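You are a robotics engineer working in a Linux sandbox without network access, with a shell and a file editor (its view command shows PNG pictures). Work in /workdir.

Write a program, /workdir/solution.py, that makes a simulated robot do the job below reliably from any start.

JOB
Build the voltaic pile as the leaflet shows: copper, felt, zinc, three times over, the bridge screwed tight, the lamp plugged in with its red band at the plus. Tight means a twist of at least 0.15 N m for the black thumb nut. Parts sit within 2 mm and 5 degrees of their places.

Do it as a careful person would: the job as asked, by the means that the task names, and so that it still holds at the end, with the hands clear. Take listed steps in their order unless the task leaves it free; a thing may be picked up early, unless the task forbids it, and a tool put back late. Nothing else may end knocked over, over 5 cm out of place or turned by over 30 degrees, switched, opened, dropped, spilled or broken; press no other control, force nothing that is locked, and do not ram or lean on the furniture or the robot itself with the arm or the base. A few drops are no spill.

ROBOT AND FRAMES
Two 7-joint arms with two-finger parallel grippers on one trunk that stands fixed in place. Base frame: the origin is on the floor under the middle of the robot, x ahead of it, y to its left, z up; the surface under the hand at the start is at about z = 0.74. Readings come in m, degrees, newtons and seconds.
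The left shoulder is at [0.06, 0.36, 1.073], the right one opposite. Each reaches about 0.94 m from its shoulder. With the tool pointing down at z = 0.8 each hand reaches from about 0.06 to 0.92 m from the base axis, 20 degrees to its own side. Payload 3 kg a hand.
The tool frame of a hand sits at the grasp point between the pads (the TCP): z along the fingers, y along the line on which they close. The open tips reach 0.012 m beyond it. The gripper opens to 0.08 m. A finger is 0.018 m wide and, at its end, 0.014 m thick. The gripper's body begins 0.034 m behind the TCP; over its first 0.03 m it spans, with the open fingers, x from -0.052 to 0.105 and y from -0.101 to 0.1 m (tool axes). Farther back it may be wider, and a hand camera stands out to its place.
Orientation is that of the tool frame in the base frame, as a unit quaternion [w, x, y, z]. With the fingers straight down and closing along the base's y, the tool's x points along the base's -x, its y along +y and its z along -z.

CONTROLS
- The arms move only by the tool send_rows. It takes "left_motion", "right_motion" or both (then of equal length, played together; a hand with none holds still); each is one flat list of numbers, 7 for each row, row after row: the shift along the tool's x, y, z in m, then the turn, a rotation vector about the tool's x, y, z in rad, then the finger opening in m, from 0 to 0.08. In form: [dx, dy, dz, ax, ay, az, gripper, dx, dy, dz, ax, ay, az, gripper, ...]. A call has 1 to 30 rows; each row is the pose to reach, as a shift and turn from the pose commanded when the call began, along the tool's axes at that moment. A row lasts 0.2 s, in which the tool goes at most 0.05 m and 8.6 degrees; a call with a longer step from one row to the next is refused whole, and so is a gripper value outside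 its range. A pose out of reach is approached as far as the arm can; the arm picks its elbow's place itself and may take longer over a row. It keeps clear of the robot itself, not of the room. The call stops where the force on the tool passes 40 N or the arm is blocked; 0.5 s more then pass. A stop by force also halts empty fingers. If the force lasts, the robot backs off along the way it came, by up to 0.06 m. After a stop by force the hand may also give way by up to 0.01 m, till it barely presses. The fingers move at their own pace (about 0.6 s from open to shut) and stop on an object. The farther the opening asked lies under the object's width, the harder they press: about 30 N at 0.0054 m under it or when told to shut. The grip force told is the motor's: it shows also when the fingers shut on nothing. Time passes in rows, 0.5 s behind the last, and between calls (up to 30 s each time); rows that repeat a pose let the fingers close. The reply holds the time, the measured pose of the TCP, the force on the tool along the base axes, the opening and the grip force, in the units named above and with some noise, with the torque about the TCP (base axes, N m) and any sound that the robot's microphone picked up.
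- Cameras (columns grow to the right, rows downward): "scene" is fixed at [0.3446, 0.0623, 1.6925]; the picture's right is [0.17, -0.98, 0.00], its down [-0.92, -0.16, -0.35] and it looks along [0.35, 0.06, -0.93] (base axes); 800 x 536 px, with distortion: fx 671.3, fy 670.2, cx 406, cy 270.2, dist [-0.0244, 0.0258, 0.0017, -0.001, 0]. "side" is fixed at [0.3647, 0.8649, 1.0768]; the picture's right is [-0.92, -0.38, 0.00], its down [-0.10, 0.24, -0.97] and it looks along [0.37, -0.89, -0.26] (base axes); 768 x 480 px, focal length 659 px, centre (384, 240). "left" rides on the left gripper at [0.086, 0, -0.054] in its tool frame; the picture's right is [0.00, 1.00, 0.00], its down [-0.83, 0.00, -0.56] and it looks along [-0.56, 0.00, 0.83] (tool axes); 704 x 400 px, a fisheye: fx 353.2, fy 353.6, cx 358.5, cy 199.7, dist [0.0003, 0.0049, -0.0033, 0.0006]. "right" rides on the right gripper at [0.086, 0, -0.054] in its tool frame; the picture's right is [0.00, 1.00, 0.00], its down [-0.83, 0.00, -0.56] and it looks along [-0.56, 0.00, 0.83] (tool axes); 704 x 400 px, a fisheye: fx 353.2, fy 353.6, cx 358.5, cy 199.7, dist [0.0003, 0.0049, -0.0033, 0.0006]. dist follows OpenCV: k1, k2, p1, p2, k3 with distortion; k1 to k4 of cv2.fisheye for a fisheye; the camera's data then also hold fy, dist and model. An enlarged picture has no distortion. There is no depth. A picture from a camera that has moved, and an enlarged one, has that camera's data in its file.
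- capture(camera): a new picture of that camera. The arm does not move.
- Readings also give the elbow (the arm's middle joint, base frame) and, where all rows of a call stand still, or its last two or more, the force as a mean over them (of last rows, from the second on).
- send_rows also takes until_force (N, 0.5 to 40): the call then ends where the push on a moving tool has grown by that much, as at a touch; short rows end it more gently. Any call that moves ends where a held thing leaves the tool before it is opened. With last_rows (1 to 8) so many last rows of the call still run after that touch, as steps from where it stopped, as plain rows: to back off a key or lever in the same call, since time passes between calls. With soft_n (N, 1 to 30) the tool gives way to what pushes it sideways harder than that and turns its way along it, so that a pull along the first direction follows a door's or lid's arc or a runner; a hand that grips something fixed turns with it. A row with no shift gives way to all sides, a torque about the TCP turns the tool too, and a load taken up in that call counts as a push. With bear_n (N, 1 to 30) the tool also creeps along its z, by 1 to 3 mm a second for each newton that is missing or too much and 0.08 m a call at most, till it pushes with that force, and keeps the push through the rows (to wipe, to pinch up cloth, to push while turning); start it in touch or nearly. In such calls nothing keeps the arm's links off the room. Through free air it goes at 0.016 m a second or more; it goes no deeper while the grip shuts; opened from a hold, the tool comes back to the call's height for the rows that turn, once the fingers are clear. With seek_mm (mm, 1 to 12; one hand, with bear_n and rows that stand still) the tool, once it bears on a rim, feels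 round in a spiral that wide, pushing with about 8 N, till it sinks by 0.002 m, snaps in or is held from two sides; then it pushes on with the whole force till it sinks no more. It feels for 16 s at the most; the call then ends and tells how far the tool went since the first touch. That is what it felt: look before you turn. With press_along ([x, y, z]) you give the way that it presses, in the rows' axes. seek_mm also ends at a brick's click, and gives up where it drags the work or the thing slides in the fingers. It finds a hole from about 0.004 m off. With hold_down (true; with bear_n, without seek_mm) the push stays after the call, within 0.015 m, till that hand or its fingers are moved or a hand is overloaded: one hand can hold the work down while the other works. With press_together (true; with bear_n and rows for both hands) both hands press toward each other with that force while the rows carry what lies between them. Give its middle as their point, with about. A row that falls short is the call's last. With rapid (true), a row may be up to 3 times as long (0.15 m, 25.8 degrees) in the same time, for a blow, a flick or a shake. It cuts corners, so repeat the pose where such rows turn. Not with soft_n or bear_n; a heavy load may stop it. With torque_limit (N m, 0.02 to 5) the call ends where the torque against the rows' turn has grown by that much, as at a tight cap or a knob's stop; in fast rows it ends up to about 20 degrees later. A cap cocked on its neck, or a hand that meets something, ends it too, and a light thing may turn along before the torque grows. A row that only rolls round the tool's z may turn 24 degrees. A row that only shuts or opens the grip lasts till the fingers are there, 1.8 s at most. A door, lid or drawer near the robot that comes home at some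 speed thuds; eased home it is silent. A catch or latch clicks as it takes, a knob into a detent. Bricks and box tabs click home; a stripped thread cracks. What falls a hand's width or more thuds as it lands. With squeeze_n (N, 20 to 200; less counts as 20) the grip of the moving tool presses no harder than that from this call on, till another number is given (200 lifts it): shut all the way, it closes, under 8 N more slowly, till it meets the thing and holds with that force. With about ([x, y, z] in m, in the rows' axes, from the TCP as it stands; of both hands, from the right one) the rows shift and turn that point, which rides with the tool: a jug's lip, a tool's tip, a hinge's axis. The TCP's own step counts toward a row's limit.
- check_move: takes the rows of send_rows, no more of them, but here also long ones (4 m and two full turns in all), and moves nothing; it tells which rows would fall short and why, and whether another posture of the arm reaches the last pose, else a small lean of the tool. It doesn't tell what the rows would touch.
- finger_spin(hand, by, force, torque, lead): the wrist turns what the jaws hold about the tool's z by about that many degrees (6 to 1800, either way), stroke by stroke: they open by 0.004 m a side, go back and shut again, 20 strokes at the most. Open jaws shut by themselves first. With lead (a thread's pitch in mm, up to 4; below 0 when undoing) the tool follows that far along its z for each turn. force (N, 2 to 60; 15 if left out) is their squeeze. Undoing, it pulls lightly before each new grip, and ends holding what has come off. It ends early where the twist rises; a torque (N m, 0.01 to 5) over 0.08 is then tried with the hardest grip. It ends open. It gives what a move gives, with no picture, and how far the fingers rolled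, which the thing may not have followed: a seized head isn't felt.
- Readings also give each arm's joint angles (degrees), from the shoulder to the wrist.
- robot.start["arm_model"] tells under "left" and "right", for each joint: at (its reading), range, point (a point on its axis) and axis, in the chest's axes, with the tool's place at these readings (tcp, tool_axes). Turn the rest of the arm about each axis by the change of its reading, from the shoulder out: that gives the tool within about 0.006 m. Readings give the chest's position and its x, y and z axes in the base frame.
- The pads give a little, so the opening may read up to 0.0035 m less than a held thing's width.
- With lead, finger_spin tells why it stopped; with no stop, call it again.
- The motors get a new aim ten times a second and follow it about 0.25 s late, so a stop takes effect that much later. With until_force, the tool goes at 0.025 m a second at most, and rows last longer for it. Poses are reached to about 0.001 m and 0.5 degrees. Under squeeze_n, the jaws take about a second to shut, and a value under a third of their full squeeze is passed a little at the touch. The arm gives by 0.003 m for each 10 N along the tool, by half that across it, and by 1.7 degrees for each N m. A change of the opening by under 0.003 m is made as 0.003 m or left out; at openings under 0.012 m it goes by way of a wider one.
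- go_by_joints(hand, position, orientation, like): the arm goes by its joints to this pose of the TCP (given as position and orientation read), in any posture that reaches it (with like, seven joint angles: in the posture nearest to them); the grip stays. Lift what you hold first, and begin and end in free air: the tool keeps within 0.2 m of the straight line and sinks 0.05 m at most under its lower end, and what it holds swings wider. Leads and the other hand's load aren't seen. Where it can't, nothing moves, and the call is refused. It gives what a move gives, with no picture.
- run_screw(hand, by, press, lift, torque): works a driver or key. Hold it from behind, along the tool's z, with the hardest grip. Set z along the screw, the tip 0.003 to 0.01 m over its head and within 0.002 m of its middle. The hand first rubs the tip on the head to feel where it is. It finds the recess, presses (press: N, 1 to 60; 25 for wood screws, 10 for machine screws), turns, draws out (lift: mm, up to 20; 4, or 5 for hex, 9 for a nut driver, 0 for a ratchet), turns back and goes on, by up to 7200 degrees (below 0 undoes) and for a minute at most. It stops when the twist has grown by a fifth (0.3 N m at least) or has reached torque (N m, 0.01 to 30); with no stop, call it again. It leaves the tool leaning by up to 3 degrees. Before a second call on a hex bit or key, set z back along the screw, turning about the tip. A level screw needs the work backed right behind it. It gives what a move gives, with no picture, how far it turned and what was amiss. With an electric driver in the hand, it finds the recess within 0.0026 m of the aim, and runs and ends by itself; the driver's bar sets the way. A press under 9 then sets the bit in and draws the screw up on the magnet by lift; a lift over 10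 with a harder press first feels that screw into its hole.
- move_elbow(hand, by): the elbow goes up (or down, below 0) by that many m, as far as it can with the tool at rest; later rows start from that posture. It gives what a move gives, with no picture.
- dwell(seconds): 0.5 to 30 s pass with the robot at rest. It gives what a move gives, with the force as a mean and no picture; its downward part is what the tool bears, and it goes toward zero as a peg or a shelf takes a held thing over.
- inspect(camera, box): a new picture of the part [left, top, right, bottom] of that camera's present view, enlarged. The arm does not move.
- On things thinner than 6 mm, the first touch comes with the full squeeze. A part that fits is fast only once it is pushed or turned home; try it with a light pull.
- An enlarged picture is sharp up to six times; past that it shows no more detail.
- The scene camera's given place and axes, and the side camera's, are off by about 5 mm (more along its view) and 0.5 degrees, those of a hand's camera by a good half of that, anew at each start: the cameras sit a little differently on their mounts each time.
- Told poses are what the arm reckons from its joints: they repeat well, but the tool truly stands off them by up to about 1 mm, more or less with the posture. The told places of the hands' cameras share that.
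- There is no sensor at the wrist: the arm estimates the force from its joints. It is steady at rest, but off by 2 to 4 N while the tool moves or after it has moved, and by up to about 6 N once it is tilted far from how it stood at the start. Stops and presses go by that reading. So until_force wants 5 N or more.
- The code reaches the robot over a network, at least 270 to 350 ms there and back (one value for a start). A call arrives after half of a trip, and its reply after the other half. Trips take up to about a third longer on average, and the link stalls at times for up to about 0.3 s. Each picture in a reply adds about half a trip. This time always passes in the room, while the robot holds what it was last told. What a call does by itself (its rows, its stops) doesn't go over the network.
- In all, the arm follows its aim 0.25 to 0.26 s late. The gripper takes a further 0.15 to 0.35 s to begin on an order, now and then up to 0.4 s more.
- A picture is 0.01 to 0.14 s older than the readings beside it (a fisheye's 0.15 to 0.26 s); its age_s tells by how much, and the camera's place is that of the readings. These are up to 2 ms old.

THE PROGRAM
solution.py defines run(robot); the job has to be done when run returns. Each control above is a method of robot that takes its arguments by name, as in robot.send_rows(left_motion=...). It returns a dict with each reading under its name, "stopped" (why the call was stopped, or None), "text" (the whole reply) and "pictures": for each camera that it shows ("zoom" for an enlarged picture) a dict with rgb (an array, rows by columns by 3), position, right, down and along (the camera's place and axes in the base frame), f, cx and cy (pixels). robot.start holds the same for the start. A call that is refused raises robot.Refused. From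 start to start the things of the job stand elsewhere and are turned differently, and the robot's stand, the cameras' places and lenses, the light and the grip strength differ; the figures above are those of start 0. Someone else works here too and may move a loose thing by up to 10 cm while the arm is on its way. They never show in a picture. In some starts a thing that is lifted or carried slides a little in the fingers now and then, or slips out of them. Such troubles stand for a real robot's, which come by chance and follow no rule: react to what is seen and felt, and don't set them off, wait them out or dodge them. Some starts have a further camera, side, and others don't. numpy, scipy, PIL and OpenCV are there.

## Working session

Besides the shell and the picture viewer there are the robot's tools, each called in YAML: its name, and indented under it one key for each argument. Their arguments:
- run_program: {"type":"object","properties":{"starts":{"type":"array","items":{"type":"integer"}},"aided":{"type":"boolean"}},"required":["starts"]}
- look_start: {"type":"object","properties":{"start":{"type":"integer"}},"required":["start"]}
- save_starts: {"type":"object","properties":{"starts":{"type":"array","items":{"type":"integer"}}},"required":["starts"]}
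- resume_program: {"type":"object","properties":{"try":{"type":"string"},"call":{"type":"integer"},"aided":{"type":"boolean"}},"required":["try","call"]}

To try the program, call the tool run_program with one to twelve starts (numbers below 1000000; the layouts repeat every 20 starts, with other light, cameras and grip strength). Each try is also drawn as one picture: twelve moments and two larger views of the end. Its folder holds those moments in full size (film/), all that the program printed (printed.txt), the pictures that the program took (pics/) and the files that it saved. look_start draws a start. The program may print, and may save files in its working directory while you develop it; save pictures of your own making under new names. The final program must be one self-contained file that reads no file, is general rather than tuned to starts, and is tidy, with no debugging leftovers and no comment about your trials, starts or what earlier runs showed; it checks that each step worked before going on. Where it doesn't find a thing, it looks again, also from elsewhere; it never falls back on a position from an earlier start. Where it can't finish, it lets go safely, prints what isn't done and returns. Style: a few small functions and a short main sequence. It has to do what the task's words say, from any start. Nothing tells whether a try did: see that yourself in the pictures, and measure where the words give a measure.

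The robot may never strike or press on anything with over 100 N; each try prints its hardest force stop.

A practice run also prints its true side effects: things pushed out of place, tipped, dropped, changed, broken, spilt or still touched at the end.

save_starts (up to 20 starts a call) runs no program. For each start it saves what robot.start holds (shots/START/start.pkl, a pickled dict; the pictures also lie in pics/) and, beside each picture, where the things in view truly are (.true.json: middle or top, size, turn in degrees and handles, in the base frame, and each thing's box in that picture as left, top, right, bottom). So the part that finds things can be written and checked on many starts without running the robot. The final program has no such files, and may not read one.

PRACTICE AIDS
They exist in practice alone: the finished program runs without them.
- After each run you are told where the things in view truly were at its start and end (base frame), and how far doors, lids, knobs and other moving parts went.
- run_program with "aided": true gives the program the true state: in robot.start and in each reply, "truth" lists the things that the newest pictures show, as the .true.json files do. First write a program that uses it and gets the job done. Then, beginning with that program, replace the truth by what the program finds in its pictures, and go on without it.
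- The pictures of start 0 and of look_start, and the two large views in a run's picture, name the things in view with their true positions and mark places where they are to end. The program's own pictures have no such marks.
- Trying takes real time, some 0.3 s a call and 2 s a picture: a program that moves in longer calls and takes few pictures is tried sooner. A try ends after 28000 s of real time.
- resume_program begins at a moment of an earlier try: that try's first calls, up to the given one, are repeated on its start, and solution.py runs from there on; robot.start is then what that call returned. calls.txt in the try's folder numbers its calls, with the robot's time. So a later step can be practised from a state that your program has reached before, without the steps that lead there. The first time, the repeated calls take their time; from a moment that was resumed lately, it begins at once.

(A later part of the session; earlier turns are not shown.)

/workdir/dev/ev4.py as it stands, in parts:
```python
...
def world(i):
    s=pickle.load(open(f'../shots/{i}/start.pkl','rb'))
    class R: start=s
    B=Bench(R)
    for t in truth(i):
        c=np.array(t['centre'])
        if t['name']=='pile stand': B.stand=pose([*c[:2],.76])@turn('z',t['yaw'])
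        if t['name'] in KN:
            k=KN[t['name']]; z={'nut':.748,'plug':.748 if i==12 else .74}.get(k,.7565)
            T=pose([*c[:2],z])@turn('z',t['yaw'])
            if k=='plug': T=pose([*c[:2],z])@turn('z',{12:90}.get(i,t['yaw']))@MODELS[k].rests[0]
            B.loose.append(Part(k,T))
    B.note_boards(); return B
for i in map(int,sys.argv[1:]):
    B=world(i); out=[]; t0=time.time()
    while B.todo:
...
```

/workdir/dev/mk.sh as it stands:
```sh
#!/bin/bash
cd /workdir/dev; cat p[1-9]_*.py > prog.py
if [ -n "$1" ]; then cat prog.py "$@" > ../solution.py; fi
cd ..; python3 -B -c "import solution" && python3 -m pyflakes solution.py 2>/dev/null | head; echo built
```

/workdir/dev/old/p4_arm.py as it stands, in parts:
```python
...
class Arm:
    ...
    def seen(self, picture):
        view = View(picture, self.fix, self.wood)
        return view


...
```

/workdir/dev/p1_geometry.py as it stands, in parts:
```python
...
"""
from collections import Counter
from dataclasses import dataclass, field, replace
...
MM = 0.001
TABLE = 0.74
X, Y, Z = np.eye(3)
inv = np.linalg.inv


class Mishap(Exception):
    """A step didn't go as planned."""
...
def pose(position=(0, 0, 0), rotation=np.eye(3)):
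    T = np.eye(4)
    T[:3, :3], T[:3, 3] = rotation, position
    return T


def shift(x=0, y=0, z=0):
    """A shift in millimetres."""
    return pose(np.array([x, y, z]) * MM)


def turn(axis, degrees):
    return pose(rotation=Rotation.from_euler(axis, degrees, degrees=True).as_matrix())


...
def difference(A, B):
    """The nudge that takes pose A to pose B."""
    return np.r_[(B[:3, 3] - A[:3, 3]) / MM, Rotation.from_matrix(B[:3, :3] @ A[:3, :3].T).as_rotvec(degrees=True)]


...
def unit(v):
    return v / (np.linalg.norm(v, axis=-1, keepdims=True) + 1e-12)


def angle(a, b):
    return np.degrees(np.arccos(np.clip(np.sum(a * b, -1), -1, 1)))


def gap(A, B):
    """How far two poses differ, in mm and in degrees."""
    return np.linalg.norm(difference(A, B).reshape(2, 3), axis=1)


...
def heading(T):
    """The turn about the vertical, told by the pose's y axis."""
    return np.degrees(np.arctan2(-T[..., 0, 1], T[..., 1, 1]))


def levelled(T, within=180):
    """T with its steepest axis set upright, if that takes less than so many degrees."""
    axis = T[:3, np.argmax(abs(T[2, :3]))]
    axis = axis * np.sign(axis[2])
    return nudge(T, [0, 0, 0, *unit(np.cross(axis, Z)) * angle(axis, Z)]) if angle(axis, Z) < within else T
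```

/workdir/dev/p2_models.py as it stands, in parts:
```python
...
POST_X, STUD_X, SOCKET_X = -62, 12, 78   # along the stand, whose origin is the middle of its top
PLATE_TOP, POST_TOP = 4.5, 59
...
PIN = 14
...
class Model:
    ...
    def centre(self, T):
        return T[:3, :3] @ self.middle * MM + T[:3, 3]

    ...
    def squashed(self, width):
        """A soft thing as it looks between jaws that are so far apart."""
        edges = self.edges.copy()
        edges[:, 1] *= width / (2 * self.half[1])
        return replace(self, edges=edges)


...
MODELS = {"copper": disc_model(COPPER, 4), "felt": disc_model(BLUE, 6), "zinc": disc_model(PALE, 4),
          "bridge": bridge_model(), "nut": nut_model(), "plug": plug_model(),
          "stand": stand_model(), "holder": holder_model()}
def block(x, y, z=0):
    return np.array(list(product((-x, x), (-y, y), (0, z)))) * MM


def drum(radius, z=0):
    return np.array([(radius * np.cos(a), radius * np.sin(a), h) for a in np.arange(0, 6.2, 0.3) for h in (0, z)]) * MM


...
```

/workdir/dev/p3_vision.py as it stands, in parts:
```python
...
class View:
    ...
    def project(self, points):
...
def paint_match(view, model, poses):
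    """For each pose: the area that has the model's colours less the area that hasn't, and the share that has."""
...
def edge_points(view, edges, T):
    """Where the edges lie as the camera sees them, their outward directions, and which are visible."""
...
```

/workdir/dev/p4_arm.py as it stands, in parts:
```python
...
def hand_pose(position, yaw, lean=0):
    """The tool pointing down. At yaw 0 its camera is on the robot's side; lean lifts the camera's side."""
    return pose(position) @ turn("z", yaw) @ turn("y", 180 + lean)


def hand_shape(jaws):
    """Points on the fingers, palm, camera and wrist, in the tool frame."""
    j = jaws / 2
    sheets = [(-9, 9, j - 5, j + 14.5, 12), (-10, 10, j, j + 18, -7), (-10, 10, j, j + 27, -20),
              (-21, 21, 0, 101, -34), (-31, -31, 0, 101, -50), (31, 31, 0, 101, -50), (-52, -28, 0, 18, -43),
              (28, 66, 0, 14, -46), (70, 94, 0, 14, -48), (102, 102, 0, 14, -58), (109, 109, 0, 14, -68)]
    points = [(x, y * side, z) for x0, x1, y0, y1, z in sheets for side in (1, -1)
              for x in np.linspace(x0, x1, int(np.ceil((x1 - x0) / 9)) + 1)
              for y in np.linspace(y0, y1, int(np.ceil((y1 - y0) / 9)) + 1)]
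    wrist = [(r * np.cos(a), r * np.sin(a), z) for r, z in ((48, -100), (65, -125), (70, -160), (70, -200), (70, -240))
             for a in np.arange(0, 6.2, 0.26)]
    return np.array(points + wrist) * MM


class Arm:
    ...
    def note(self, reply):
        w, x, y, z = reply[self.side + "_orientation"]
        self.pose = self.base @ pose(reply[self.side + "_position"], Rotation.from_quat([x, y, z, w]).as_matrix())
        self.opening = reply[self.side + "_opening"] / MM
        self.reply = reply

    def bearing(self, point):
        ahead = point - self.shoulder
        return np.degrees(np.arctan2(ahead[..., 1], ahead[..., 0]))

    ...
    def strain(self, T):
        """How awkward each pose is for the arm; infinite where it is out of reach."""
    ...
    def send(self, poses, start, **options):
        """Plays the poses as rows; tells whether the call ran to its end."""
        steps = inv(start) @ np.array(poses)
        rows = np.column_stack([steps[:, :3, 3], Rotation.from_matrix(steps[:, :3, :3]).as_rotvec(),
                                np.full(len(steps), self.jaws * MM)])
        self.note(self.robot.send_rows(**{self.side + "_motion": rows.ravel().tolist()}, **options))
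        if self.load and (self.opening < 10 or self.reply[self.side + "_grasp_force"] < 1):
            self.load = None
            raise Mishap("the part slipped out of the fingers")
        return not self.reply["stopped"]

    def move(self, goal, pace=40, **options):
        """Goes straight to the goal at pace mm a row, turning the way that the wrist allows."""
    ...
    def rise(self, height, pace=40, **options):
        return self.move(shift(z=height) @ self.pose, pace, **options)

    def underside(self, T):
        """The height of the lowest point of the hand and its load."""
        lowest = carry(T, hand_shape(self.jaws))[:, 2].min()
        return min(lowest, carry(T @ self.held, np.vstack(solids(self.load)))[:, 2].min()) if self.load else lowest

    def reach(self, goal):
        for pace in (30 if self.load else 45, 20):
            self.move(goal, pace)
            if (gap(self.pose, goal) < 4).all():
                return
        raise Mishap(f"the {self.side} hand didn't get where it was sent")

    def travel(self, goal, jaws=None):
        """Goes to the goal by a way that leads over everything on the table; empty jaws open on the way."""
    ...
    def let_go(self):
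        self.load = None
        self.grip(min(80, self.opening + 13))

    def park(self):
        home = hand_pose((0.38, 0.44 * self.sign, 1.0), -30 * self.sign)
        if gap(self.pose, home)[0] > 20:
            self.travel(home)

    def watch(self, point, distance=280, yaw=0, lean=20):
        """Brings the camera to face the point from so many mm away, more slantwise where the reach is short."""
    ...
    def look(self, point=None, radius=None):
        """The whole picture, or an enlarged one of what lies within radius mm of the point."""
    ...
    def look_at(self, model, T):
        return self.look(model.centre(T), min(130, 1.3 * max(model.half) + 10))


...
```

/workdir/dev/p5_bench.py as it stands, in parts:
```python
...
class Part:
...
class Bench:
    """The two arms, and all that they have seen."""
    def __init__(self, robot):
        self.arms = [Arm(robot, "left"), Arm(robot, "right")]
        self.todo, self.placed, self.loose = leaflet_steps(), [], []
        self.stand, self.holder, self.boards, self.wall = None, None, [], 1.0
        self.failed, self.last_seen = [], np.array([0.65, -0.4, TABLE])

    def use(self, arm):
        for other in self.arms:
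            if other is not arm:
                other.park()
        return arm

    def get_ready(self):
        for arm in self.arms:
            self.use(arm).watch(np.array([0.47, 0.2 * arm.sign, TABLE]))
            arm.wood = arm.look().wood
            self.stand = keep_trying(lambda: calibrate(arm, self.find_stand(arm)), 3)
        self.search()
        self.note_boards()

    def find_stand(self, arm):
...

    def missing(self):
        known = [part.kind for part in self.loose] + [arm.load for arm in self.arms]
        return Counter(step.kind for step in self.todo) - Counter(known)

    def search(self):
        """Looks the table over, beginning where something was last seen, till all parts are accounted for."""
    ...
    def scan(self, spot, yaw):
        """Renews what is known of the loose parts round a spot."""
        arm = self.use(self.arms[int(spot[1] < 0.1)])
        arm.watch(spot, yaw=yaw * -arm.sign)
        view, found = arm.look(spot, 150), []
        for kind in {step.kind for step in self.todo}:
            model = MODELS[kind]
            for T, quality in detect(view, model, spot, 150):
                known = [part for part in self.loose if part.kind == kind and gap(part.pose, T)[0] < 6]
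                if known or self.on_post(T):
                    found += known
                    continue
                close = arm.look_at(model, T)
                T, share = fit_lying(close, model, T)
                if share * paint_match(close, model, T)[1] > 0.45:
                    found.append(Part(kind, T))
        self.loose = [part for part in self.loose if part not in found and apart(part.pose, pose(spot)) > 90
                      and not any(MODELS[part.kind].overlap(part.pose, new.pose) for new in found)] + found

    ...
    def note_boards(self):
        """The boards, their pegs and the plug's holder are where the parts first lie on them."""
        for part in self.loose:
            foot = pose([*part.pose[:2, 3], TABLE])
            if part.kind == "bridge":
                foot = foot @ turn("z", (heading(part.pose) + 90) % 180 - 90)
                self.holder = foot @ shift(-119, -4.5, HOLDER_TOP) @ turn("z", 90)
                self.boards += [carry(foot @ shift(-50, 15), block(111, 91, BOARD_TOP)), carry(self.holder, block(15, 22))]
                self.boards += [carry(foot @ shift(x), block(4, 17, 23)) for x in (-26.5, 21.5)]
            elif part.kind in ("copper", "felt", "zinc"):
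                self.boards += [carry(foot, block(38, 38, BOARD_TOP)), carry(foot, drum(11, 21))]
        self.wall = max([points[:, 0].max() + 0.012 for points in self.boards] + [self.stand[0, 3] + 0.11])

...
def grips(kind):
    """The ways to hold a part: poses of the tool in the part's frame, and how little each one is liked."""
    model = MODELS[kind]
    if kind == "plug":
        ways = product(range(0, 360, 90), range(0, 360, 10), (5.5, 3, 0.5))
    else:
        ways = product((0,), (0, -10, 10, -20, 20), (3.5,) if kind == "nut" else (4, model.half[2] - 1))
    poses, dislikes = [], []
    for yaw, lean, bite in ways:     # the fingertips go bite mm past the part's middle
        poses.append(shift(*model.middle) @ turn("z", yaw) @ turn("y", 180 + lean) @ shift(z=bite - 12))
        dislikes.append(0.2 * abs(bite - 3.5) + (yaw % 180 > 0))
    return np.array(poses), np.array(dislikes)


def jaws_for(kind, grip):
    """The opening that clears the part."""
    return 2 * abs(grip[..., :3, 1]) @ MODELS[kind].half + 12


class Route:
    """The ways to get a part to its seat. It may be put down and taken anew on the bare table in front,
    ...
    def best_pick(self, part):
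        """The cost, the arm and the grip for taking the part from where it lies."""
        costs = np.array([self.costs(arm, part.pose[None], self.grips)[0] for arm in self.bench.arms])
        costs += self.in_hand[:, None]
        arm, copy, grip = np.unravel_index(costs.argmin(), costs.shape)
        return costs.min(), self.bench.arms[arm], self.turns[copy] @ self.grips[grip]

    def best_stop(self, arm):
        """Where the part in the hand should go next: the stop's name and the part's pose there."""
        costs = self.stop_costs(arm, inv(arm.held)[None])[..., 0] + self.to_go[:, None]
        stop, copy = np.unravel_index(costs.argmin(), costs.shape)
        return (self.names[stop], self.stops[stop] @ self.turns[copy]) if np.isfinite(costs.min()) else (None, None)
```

View /workdir/v/a.png

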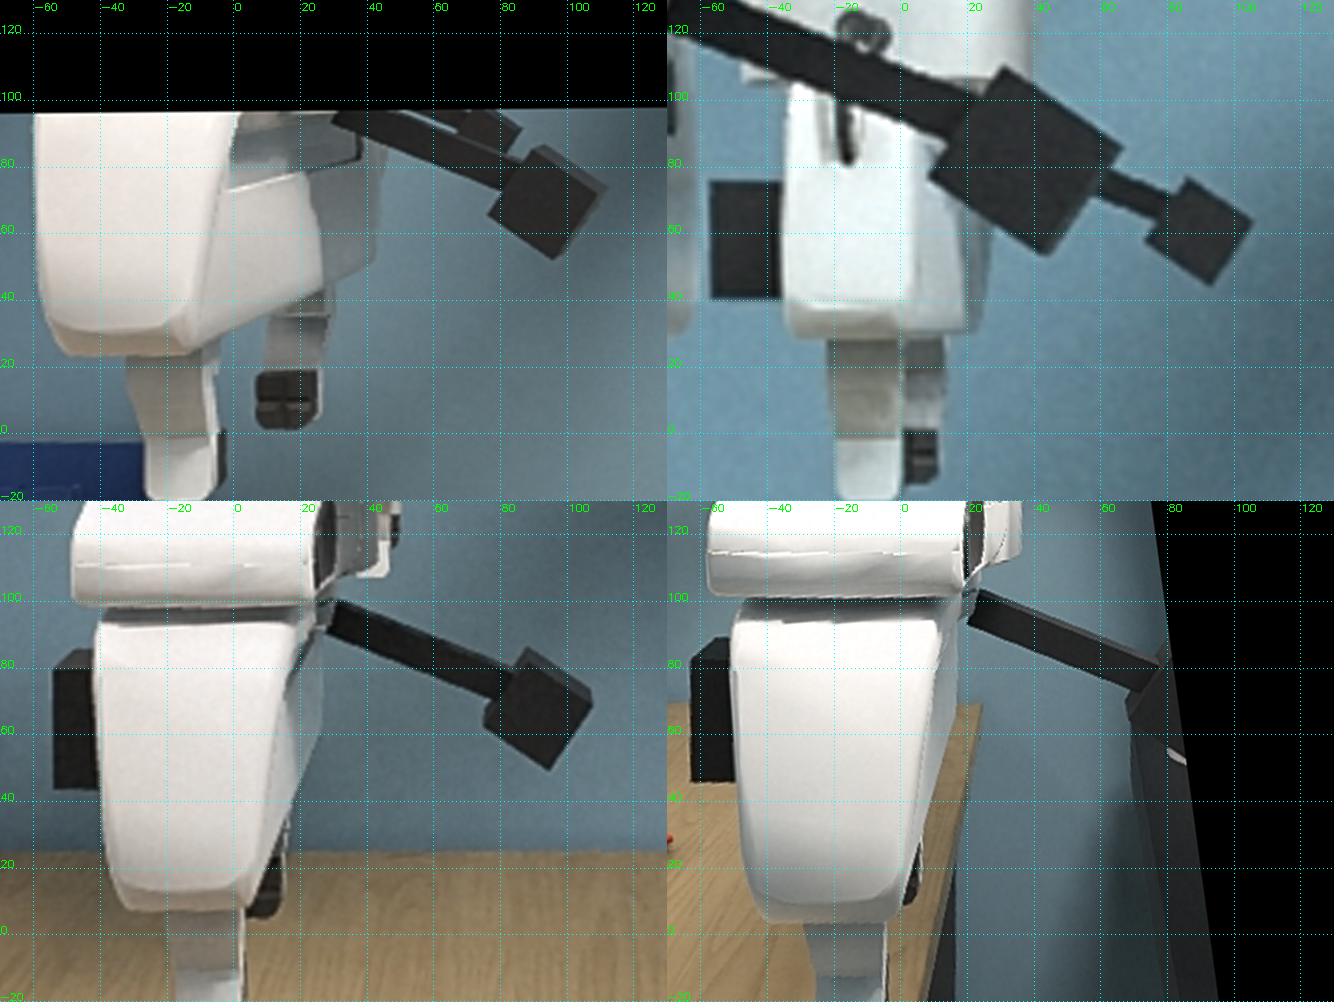

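```bash
cd /workdir/dev; python3 - <<'E'
s=open('p4_arm.py').read()
s=s.replace("(28, 66, 0, 14, -46), (70, 94, 0, 14, -48), (102, 102, 0, 14, -58), (109, 109, 0, 14, -68)]","(38, 66, 0, 5, -76), (74, 74, 0, 13, -61), (84, 84, 0, 13, -54), (94, 94, 0, 13, -47), (102, 102, 0, 13, -57),\n              (109, 109, 0, 13, -68)]")
s=s.replace("(-9, 9, j - 5, j + 14.5, 12), (-10, 10, j, j + 18, -7)","(-9, 9, j - 3, j + 14.5, 12), (-9, 9, j, j + 16, -7)")
s=s.replace("self.opening + 13","self.opening + 10")
open('p4_arm.py','w').write(s)
s=open('p5_bench.py').read()
a=s.index('    if kind == "plug":\n        ways'); b=s.index('    return np.array(poses), np.array(dislikes)')
s=s[:a]+'''    if kind == "plug":
        ways = product((0,), range(0, 360, 90), range(0, 360, 10), (5.5, 3, 0.5))
    else:
        offsets = (0, -5, 5, -38, 38) if kind == "bridge" else (0,)
        ways = product(offsets, (0,), (0, -10, 10, -20, 20), (3.5,) if kind == "nut" else (4, model.half[2] - 1))
    poses, dislikes = [], []
    for offset, yaw, lean, bite in ways:     # the fingertips go bite mm past the part's middle
        poses.append(shift(*model.middle + offset * X) @ turn("z", yaw) @ turn("y", 180 + lean) @ shift(z=bite - 12))
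        dislikes.append(0.2 * abs(bite - 3.5) + abs(offset) / 20 + (yaw % 180 > 0))
'''+s[b:]
s=s.replace("MODELS[kind].half + 12","MODELS[kind].half + 8")
s=s.replace('''    return 2 * abs(grip[..., :3, 1]) @ MODELS[kind].half + 8''','''    model = MODELS[kind]
    across = abs(grip[..., :3, 1]) if model.symmetry > 1 else Y
    return 2 * across @ model.half + 8''')
s=s.replace("block(4, 17, 23)","block(3.5, 17, 23)")
open('p5_bench.py','w').write(s)
s=open('ev4.py').read()
s=s.replace("    B.note_boards(); return B","    B.note_boards()\n    if i==7: B.stand=shift(-35,-18)@B.stand\n    return B")
open('ev4.py','w').write(s)
E
cat > p6_job.py <<'E'
# ---------------------------------------------------------------- taking and putting down

def pick_up(bench, step):
    """Takes a part for this step, with the hand and the grip that serve best."""
    bench.search()
    routes = {part: Route(bench, step, part) for part in bench.loose if part.kind == step.kind}
    if not routes:
        raise Mishap(f"no {step.kind} is to be seen")
    part = min(routes, key=lambda part: routes[part].best_pick(part)[0])
    model, route = MODELS[part.kind], routes[part]
    bench.loose.remove(part)
    bench.last_seen = part.pose[:3, 3]
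    for _ in range(4):
        cost, arm, grip = route.best_pick(part)
        if np.isinf(cost):
            raise Mishap(f"no hand can take the {part.kind} where it lies")
        bench.aim = arm.side, part.pose @ grip
        bench.use(arm).travel(shift(z=60) @ part.pose @ grip, jaws_for(part.kind, grip))
        expected, view = part.pose, arm.look_at(model, part.pose)
        part.pose, share = fit_lying(view, model, expected)
        if share < 0.45 or paint_match(view, model, part.pose)[1] < 0.5:
            raise Mishap(f"the {part.kind} is no longer where it was")
        if (gap(expected, part.pose) < (4, 6)).all():
            break
    close_on(arm, part, grip)
    return arm


def close_on(arm, part, grip):
    hand, width = part.pose @ grip, arm.jaws - 8
    arm.move(shift(z=25) @ hand, 20, until_force=15)
    if not arm.move(hand, 5, until_force=8) and gap(arm.pose, hand)[0] > 2:
        arm.rise(30)
        raise Mishap(f"the hand met something on its way to the {part.kind}")
    arm.grip(FELT_GRIP if part.kind == "felt" else 0)
    if not -4.5 < arm.opening - width < 2 or arm.squeeze < 1:
        arm.grip(width + 8)
        raise Mishap(f"the fingers didn't close well on the {part.kind}")
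    arm.load, arm.held = part.kind, inv(arm.pose) @ part.pose
    arm.held[1, 3] -= MODELS[part.kind].centre(arm.held)[1]
    arm.rise(20, 5)


def check_load(arm):
    """Measures how the part sits between the fingers. Tells whether it was seen."""
    model = MODELS[arm.load].squashed(arm.opening + 0.3) if arm.load == "felt" else MODELS[arm.load]
    expected, axes = arm.pose @ arm.held, arm.pose[:3, :3]
    view = arm.look_at(model, expected)
    T, share = best_fit(view, model, expected, np.array([3, 0.7, 3, 0.5, 8, 0.5]), axes)
    if gap(expected, T)[1] < 4:
        T, share = fit(view, model, pose(T[:3, 3], expected[:3, :3]), (1, 0.7, 1, 0.05, 0.05, 0.05), axes=axes)
    if share > 0.4:
        arm.held = inv(arm.pose) @ T
    return share > 0.4


def hover(bench, arm, step):
    """Brings the part over its next stop and measures both. Gives the stop's name and the part's pose there."""
    for _ in range(4):
        name, place = Route(bench, step).best_stop(arm)
        if name is None:
            break
        above = shift(z=entry(name, arm.load) + 38)
        arm.travel(above @ place @ inv(arm.held))
        if not check_load(arm):
            break
        if name == "seat":
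            place = bench.check_stand(arm) @ place
        elif name == "holder":
            place = bench.check_holder(arm) @ place
        if (gap(arm.pose, above @ place @ inv(arm.held)) < (6 if name == "table" or arm.load != "nut" else 3, 4)).all():
            return name, place
    return None, None


def entry(name, kind):
    """How far over its pose at a stop a part first meets the post or the holes, in mm."""
    return 0 if name == "table" else PIN if kind == "plug" else 8.5 if kind == "nut" else 9.5


def approach(arm, hand, height):
    """Goes down in two stages, so that the arm settles just over the entry."""
    for more in (15, 3):
        if not arm.move(shift(z=height + more) @ hand, 8, until_force=12):
            arm.rise(20)
            raise Mishap(f"the {arm.load} met something too soon")


def thread(arm, hand, at_least):
    """Lowers the part to the hand's pose. If it sticks more than at_least mm short, feels for the way in."""
    def short():
        return (arm.pose[2, 3] - hand[2, 3]) / MM

    arm.move(hand, 3, until_force=10)
    for _ in range(2):
        if short() > at_least and arm.load != "felt":
            arm.press(6, 3, seek_mm=2)
    if short() > at_least:
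        arm.rise(25, 5)
        raise Mishap(f"the {arm.load} caught on the way in")


def lay_down(bench, arm, place=None):
    """Puts the part on the table, at the given pose or else on any free spot."""
    hand = place @ inv(arm.held) if place is not None else bench.free_spot(arm)
    clearance = (arm.underside(hand) - TABLE) / MM
    arm.travel(shift(z=12 - clearance) @ hand)
    arm.rise(-14, 2, until_force=6)
    part = Part(arm.load, levelled(arm.pose @ arm.held, 30))
    arm.let_go()
    bench.loose.append(part)


def stand_in_holder(bench, arm, place):
    hand = place @ inv(arm.held)
    approach(arm, hand, PIN - 3)
    thread(arm, hand, 4)
    arm.let_go()
    bench.loose.append(Part("plug", shift(z=-3) @ place))


# ---------------------------------------------------------------- building

def slip_on(bench, arm, step, hand):
    """Threads a disc or the bridge on, and takes it as far down as the hand can go."""
    approach(arm, hand, 9.5)
    depths = np.arange(0, POST_TOP - 9.5 - step.pose[2, 3] / MM, 0.5)
    room = bench.relief().room(np.array([shift(z=-depth) @ hand for depth in depths]), hand_shape(arm.opening + 6))[0]
    depth = depths[room > 2.5].max(initial=0)
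    thread(arm, shift(z=-depth) @ hand, depth + 1)
    arm.let_go()


def screw_on(bench, arm, step, hand):
    approach(arm, hand, 8.5)
    if arm.move(shift(z=3) @ hand, 1.5, until_force=6):
        print("The nut went on without a touch.")
    arm.load, stops = None, 0
    for _ in range(8):
        arm.note(arm.robot.finger_spin(hand=arm.side, by=1800, force=15, torque=TWIST, lead=1.25))
        stops = stops + 1 if re.search("twist|too hard", arm.reply["stopped"] or "") else 0
        if stops == 2:
            break
    arm.jaws = arm.opening
    if stops < 2:
        raise Mishap("the nut didn't come tight")


def plug_in(bench, arm, step, hand):
    approach(arm, hand, PIN)
    thread(arm, hand, PIN - 2)
    for force in (28, 35):
        arm.press(force, 10)
        if "snap" in arm.reply.get("heard", "") or arm.pose[2, 3] - hand[2, 3] < MM:
            break
    arm.let_go()


def is_seated(bench, arm, step):
    """Looks whether the part sits on the stand as it should."""
    model, seat = MODELS[step.kind], bench.stand @ step.pose
    for again in range(2):
        if again:
            arm.watch(seat[:3, 3], 170, 30 * -arm.sign, 0)
            seat = bench.check_stand(arm) @ seat
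        else:
            arm.rise((seat[2, 3] - arm.pose[2, 3]) / MM + 65 + 20 * (step.kind == "plug"))
        view = arm.look_at(model, seat)
        T, share = fit(view, model, seat, (0.7, 0.7, 3, 1, 1, 2), (4, 2.5, 1.5, 1, 0.6))
        if share > 0.35 and gap(T, seat)[0] < 2 and paint_match(view, model, T)[1] > 0.4:
            return True
    return False


def install(bench, step):
    """Takes one part, by way of as many stops as it needs, to its seat on the stand."""
    arm = next((arm for arm in bench.arms if arm.load), None) or pick_up(bench, step)
    name, place = hover(bench, arm, step)
    if name == "holder":
        stand_in_holder(bench, arm, place)
    elif name != "seat":
        lay_down(bench, arm, place)
    else:
        bench.aim = arm.side, place @ inv(arm.held)
        {"nut": screw_on, "plug": plug_in}.get(step.kind, slip_on)(bench, arm, step, place @ inv(arm.held))
        if not is_seated(bench, arm, step):
            raise Mishap(f"the {step.kind} doesn't sit where it should")
        bench.placed.append(bench.todo.pop(0))


def draw_nearer(bench):
    """Slides the stand a little toward the robot by its stud, if its sockets are out of easy reach."""
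    sockets = (bench.stand @ shift(SOCKET_X, 0, 20))[:3, 3]
    if min(arm.strain(hand_pose(sockets, arm.bearing(sockets))) for arm in bench.arms) < 3.2:
        return
    arm = bench.use(min(bench.arms, key=lambda arm: np.linalg.norm(bench.holder[:3, 3] - arm.shoulder)))
    yaw = min(heading(bench.stand) + np.array([-360, -180, 0, 180, 360]), key=lambda a: abs(a - arm.bearing(sockets) + 45 * arm.sign))
    arm.travel(hand_pose((bench.stand @ shift(STUD_X, 0, 110))[:3, 3], yaw), 32)
    bench.check_stand(arm)
    hand = hand_pose((bench.stand @ shift(STUD_X, 0, 33))[:3, 3], yaw)
    if arm.move(hand, 8, until_force=8):
        arm.grip(0)
        way = shift(*unit((arm.shoulder - sockets) * [1, 1, 0]) * 38)
        arm.move(way @ arm.pose, 4, until_force=25)
        bench.stand = way @ bench.stand
        arm.grip(32)
    arm.rise(75)
    bench.check_stand(arm)


def build(bench):
    """Works through the steps; after a mishap the step is taken up again from how things then lie."""
    mishaps = 0
    while bench.todo:
        step = bench.todo[0]
        for _ in range(20):
            try:
                install(bench, step)
            except Mishap as mishap:
                print(f"Step {len(bench.placed) + 1}: {mishap}.")
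                bench.failed.append(bench.aim)
            if step in bench.placed:
                break
        else:
            raise Mishap(f"the {step.kind} wouldn't go on")


def clear_hands(bench):
    for arm in sorted(bench.arms, key=lambda arm: -arm.pose[0, 3]):
        if arm.load:
            lay_down(bench, arm)
        arm.park()


def run(robot):
    bench = Bench(robot)
    try:
        bench.get_ready()
        draw_nearer(bench)
        build(bench)
    except (Mishap, robot.Refused) as mishap:
        print(f"Giving up: {mishap}.")
    clear_hands(bench)
    print("Not done: " + ", ".join(step.kind for step in bench.todo) + "." if bench.todo else "The pile is built.")
E
python3 - <<'E'
s=open('p1_geometry.py').read()
s=s.replace("from collections import","import re\nfrom collections import")
s=s.replace("TABLE = 0.74\n","TABLE = 0.74\nTWIST = 0.25       # N m for the nuts, well over the 0.15 asked for\nFELT_GRIP = 40     # mm; a harder grip would pinch the felt's hole\n")
open('p1_geometry.py','w').write(s)
s=open('p4_arm.py').read()
s=s.replace('''        self.reply = reply
''','''        self.squeeze, self.reply = reply[self.side + "_grasp_force"], reply
''')
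s=s.replace('''self.reply[self.side + "_grasp_force"] < 1''','self.squeeze < 1')
s=s.replace('''    def underside(''','''    def press(self, force, rows, **options):
        """Pushes straight down with that force."""
        self.send([self.pose] * rows, self.pose, bear_n=force, press_along=(-self.pose[2, :3]).tolist(), **options)

    def underside(''')
open('p4_arm.py','w').write(s)
s=open('p5_bench.py').read()
s=s.replace('''    def missing(self):''','''    def check_stand(self, arm):
        """Measures the stand anew, and looks for it if it is gone. Gives the motion from its old pose to the new."""
        model, old = MODELS["stand"], self.stand
        T, share = best_fit(arm.look_at(model, old), model, old, np.array([2, 2, 0.2, 0.05, 0.05, 1]), enough=0.35)
        self.stand = T if share > 0.3 else self.find_stand(arm)
        self.stand[2, 3] = old[2, 3]
        return self.stand @ inv(old)

    def check_holder(self, arm):
        model, old = MODELS["holder"], self.holder
        T, share = best_fit(arm.look(old[:3, 3], 45), model, old, np.array([5, 5, 0.5, 0.05, 0.05, 3]))
        if share < 0.5:
            raise Mishap("the plug's holder isn't to be seen")
        self.holder = T
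        return T @ inv(old)

    def free_spot(self, arm):
        """A pose of the hand, upright, over bare table."""
        relief, spots = self.relief(), [np.array([x, y * arm.sign, TABLE]) for x in (0.47, 0.41) for y in (0.2, 0.1, 0.3)]
        spot = max(spots, key=lambda spot: relief.room(pose(spot), np.vstack([drum(r) for r in range(0, 110, 10)]))[1])
        return hand_pose(spot, arm.bearing(spot))

    def missing(self):''')
s=s.replace("        self.failed, self.last_seen = [],","        self.failed, self.aim, self.last_seen = [], None,")
open('p5_bench.py','w').write(s)
E
cat > dbg.py <<'E'


# ==== debug harness
import sys,functools,time as _t
np.set_printoptions(suppress=True,precision=2,linewidth=250)
_log=[None]; _n=[0]; _clock=[0,0]
def log(*a):
    if _log[0] is None: _log[0]=open('log.txt','w')
    print(f'[{_clock[1]} {_clock[0]:.0f}s]',*a,file=_log[0],flush=True)
def show(T): return f"{(T[:3,3]*1e3).round(1)} y{heading(T):.1f} t{angle(T[:3,2],Z):.1f}"
def _name(m): return next((k for k,v in MODELS.items() if v.half==m.half and v.seed==m.seed),'?')
def _overlay(view,model,T,tag):
    im=np.clip(view.image,0,255).astype(np.uint8).copy()
    p,o,vis=edge_points(view,model.edges,T)
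    for u in view.project(p)[vis]:
        if abs(u).max()<5000: cv2.circle(im,(int(round(u[0]*16)),int(round(u[1]*16))),16,(0,255,0),-1,cv2.LINE_AA,4)
    cv2.imwrite(f'o{_clock[1]:03d}_{tag}.jpg',im[...,::-1])
def _wrapfit(f):
    def g(view,model,start,*a,**k):
        T,q=f(view,model,start,*a,**k); who=sys._getframe(1).f_code.co_name
        if who not in('detect','best_fit','calibrate','fit_lying'):
            pm=paint_match(view,model,T)[1] if model.paint is not None else 0
            log('  fit',who,_name(model),show(T),f'q{q:.2f} p{pm:.2f} d',difference(start,T).round(1)); _overlay(view,model,T,f'{who}_{_name(model)}_{q:.2f}')
        return T,q
    return g
fit,best_fit,fit_lying=map(_wrapfit,(fit,best_fit,fit_lying))
_print=print
def print(*a,**k):
    _print(*a,**k)
    if 'file' not in k: log('PRINT',*a)
class _Spy:
    def __init__(s,r): s.r=r; s.start=r.start; s.Refused=r.Refused
    def __getattr__(s,name):
        def call(**k):
            out=getattr(s.r,name)(**k); _clock[1]+=1; _clock[0]=out.get('clock',_clock[0])
            side=k.get('hand') or ('left' if 'left_motion' in k else 'right' if 'right_motion' in k else None)
            if side:
                f=sys._getframe(1); names=[]
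                while f and len(names)<6:
                    if f.f_code.co_name not in('send','move','<genexpr>','reach','rise','<lambda>'): names.append(f.f_code.co_name)
                    f=f.f_back
                log(side[0].upper(),'<'.join(names[:2]),np.round(np.array(out[side+'_position'])*1e3,1),'F',out[side+'_ft_force'],'o',round(out[side+'_opening']*1e3,1),out[side+'_grasp_force'],{a:b for a,b in k.items() if 'motion' not in a and a not in('hand','press_along')} or '',(out['stopped'] or '')[:110],out.get('heard',''),out.get('fingers rolled',''))
            return out
        return call
_run=run
def run(robot):
    t0=_t.process_time(); _run(_Spy(robot)); log('cpu',_t.process_time()-t0)
_bp=Route.best_pick; _bs=Route.best_stop
def _bs2(s,arm):
    n,T=_bs(s,arm); log('STOP',s.kind,n,T is not None and show(T@inv(arm.held))); return n,T
Route.best_stop=_bs2
_inst=install
def install(b,step):
    log('==== step',len(b.placed)+1,step.kind); return _inst(b,step)
E
./mk.sh dbg.py;  export OMP_NUM_THREADS=1; python3 ev4.py 1 4 7 9 > /tmp/a & python3 ev4.py 8 10 17 18 > /tmp/b; wait; cat /tmp/a /tmp/b
```

```text
built
1 c:R> f:L> z:R> c:L> f:L> z:L> c:L> f:R> z:L> b:R>(5) n:R> n:R> p:L50>h39L>(15) 1s
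4 c:L> f:L> z:L> c:L> f:L> z:L> c:L> f:R> z:R> b:L>(3) n:R> n:R>tL>(6) p:R>tL50>h39L>(20) 2s
7 c:R> f:L> z:R> c:L> f:L> z:L> c:L> f:R> z:L> b:R> n:R> n:R> p:R>tR50>h39R9>9(22) 2s
9 c:L> f:L> z:L> c:L> f:L> z:L> c:L> f:L20>20 z:L> b:R>tL>(8) n:R>tL>(7) n:R9>t9L>(7) p:R50>h39L9>10(15) 1s
8 c:R> f:L> z:L> c:L> f:L> z:L> c:L> f:R> z:R> b:R> n:R> n:R> p:L50>h39L>(14) 2s
10 c:L> f:L> z:L> c:L> f:L> z:L> c:L> f:R20>20 z:L> b:R>tL>(8) n:R>tL>(6) n:R9>t9L>(7) p:R50>h39L>(15) 2s
17 c:L> f:L> z:R> c:R> f:L> z:L> c:L> f:R> z:L> b:R> n:R> n:R> p:L50>h39L>(15) 1s
18 c:L> f:L> z:L> c:R> f:R> z:R> c:L> f:L> z:L> b:R> n:R> n:R> p:R50>h39R>(16) 1s
```

run_program:
  starts: [0]

```text
start 0: the program ran to its end; ended at 1987 s after 1042 calls; force stops 0; side effects: none; picture: runs/025_start0/film.png
truly, at the start (base frame, m): pile stand middle [0.664, 0.131, 0.78], turned 117.0 degrees; copper disc middle [0.812, 0.395, 0.759], turned -87.0 degrees; felt disc middle [0.669, 0.388, 0.76], turned -87.0 degrees; zinc disc middle [0.663, -0.072, 0.759], turned -90.0 degrees; copper disc middle [0.672, 0.312, 0.759], turned -87.0 degrees; felt disc middle [0.807, -0.072, 0.76], turned -90.0 degrees; zinc disc middle [0.744, 0.316, 0.759], turned -87.0 degrees; copper disc middle [0.735, -0.072, 0.759], turned -90.0 degrees; felt disc middle [0.816, 0.319, 0.76], turned -87.0 degrees; zinc disc middle [0.74, 0.392, 0.759], turned -87.0 degrees; brass bridge middle [0.785, -0.14, 0.759], turned 0.0 degrees; black thumb nut middle [0.778, -0.191, 0.755], turned 160.0 degrees; black thumb nut middle [0.695, -0.187, 0.755], turned -34.0 degrees; lamp plug middle [0.599, -0.166, 0.75], turned 176.0 degrees; fittings board middle [0.735, -0.125, 0.753], turned -90.0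 degrees; disc board middle [0.742, 0.354, 0.75], turned -87.0 degrees
truly, at the end (base frame, m): pile stand middle [0.664, 0.131, 0.78], turned 117.0 degrees; copper disc middle [0.692, 0.076, 0.767], turned -103.0 degrees; felt disc middle [0.669, 0.388, 0.76], turned -87.0 degrees; zinc disc middle [0.663, -0.072, 0.759], turned -90.0 degrees; copper disc middle [0.692, 0.076, 0.771], turned -138.0 degrees; felt disc middle [0.807, -0.072, 0.76], turned -90.0 degrees; zinc disc middle [0.744, 0.316, 0.759], turned -87.0 degrees; copper disc middle [0.692, 0.076, 0.775], turned -88.0 degrees; felt disc middle [0.816, 0.319, 0.76], turned -87.0 degrees; zinc disc middle [0.74, 0.392, 0.759], turned -87.0 degrees; brass bridge middle [0.785, -0.14, 0.759], turned 0.0 degrees; black thumb nut middle [0.778, -0.191, 0.755], turned 160.0 degrees; black thumb nut middle [0.695, -0.187, 0.755], turned -34.0 degrees; lamp plug middle [0.599, -0.166, 0.75], turned 176.0 degrees
Step 1: the copper doesn't sit where it should.
Step 1: the copper doesn't sit where it should.
Step 1: the copper doesn't sit where it should.
Step 1: no copper is to be seen.
Step 1: no copper is to be seen.
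Step 1: no copper is to be seen.
Step 1: the right hand didn't get where it was sent.
Step 1: the right hand didn't get where it was sent.
Step 1: the right hand didn't get where it was sent.
Step 1: the right hand didn't get where it was sent.
Step 1: the right hand didn't get where it was sent.
Step 1: the right hand didn't get where it was sent.
Step 1: no copper is to be seen.
Step 1: the right hand didn't get where it was sent.
Step 1: the right hand didn't get where it was sent.
Step 1: the right hand didn't get where it was sent.
Step 1: the right hand didn't get where it was sent.
Step 1: the right hand didn't get where it was sent.
Step 1: the right hand didn't get where it was sent.
Step 1: the right hand didn't get where it was sent.
Giving up: the copper wouldn't go on.
Not done: copper, felt, zinc, copper, felt, zinc, copper, felt, zinc, bridge, nut, nut, plug.
```

```bash
cd /workdir; grep -n -A26 -m1 "==== step" runs/025_start0/log.txt | cut -c1-200; grep -B4 -m2 "didn't get" runs/025_start0/log.txt | cut -c1-260; cd dev; python3 tools.py 025 '_c' 4 420 3,15
```

```text
47:[69 114s] ==== step 1 copper
48-[70 120s] L travel<pick_up [812.1 394.8 855. ] F [-0.9, -1.3, -0.8] o 52.0 0.0    
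49-[71 122s] L travel<pick_up [811.5 394.3 826.4] F [-0.6, -1.6, -0.1] o 52.0 0.0    
50-[72 122s]   fit pick_up copper [811.4 394.6 756.4] y-17.0 t0.0 q0.95 p0.99 d [-0.3  0.1 -0.1  0.   0.   0. ]
51-[73 126s] L close_on<pick_up [811.8 394.8 791.5] F [0.4, -1.5, 0.7] o 52.0 0.2 {'until_force': 15}   
52-[74 129s] L close_on<pick_up [811.3 394.2 766.6] F [-0.5, -2.0, 0.3] o 52.0 0.1 {'until_force': 8}   
53-[75 131s] L grip<close_on [811.3 394.2 766.6] F [-0.6, -2.3, 0.5] o 43.0 29.9    
54-[76 133s] L close_on<pick_up [811.2 394.4 786. ] F [-0.7, -2.8, -3.6] o 43.0 29.7    
55-[76 133s] STOP copper seat [692.5  76.  819.7] y-63.2 t179.7
56-[77 136s] L travel<hover [811.2 394.  851.8] F [-1.1, 0.2, -0.9] o 43.0 30.1    
57-[78 140s] L travel<hover [693.2  76.1 868.3] F [-0.8, -0.7, -1.8] o 43.0 30.1    
58-[79 140s]   fit check_load copper [692.9  75.4 857.7] y-33.3 t1.0 q0.95 p0.99 d [-0.3 -0.9 -0.4 -0.7  0.6 -0. ]
59-[79 140s]   fit check_load copper [692.8  75.7 858. ] y-33.3 t0.1 q0.89 p0.98 d [-0.1  0.3  0.2 -0.   0.   0. ]
60-[80 140s]   fit check_stand stand [663.2 131.  759.9] y117.1 t0.0 q0.99 p0.67 d [-1.2 -0.6 -0.1 -0.  -0.   0.3]
61-[81 143s] L approach<slip_on [691.8  76.4 844.4] F [0.3, -1.5, -0.7] o 43.0 30.2 {'until_force': 12}   
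62-[82 146s] L approach<slip_on [691.9  76.6 832.4] F [0.6, -1.0, -1.0] o 43.0 29.8 {'until_force': 12}   
63-[83 150s] L thread<slip_on [691.5  76.1 787.7] F [0.8, -1.2, -0.7] o 43.0 30.3 {'until_force': 10}   
64-[84 152s] L grip<let_go [691.5  76.  787.8] F [0.8, -1.4, -0.3] o 52.9 0.0    
65-[85 154s] L is_seated<install [691.4  75.5 828.9] F [-1.1, -0.2, -1.2] o 52.9 0.0    
66-[86 154s]   fit is_seated copper [691.7  74.4 762.8] y117.1 t0.4 q0.61 p0.89 d [ 0.2 -1.4 -1.7  0.3  0.2  0. ]
67-[87 156s] L travel<watch [691.8  75.7 852.9] F [0.5, -2.0, 0.2] o 52.9 0.1    
68-[88 158s] L travel<watch [699.   65.2 863.1] F [0.3, -1.1, -0.2] o 79.9 0.1    
69-[89 158s]   fit check_stand stand [663.2 131.2 759.8] y117.1 t0.0 q1.00 p0.60 d [ 0.   0.2 -0.2 -0.   0.   0. ]
70-[90 158s]   fit is_seated copper [691.9  74.6 762.1] y117.1 t1.0 q0.73 p0.88 d [ 0.4 -1.4 -2.4  0.7  0.7 -0. ]
71-[90 158s] PRINT Step 1: the copper doesn't sit where it should.
72-[90 158s] ==== step 1 copper
73-[91 162s] L travel<watch [805.1 394.2 957.1] F [0.0, -1.6, 1.5] o 79.9 0.1    
[577 1118s] R travel<watch [373.5 -14.5 940.3] F [0.5, 0.5, -0.3] o 79.8 0.1    
[579 1118s]   fit scan zinc [258.1  23.2 763.9] y-7.2 t10.0 q0.25 p0.98 d [-2.7  0.8 -2.7 -1.9  9.7 -0.4]
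[580 1122s] R travel<park [ 378.6 -298.4  977.3] F [0.4, -1.1, 0.6] o 79.8 0.0  stopped in row 9 (right hand): the arm was blocked; the commanded pose is now the measured one  
[581 1124s] R travel<park [ 378.  -300.8  977.2] F [0.0, -0.5, -0.1] o 79.8 0.0  stopped in row 2 (right hand): the arm was blocked (forearm on something outside); the commanded pose is now t  
[581 1124s] PRINT Step 1: the right hand didn't get where it was sent.
--
[598 1153s]   fit scan nut [ 696.3 -186.6  748. ] y-0.8 t0.0 q0.97 p0.56 d [-0.2 -0.5  1.  -0.3  0.8  0. ]
[599 1157s] R travel<watch [ 575.2 -318.   938.3] F [-1.8, -1.4, 0.3] o 79.8 0.0    
[601 1161s] R travel<park [ 416.3 -416.6  988.1] F [-0.5, -0.1, -0.4] o 79.8 0.2  stopped in row 7 (right hand): the arm was blocked; the commanded pose is now the measured one  
[602 1162s] R travel<park [ 392.9 -430.5  995.9] F [-0.5, -0.3, -0.6] o 79.8 0.0  stopped in row 4 (right hand): the arm was blocked; the commanded pose is now the measured one  
[602 1162s] PRINT Step 1: the right hand didn't get where it was sent.
```

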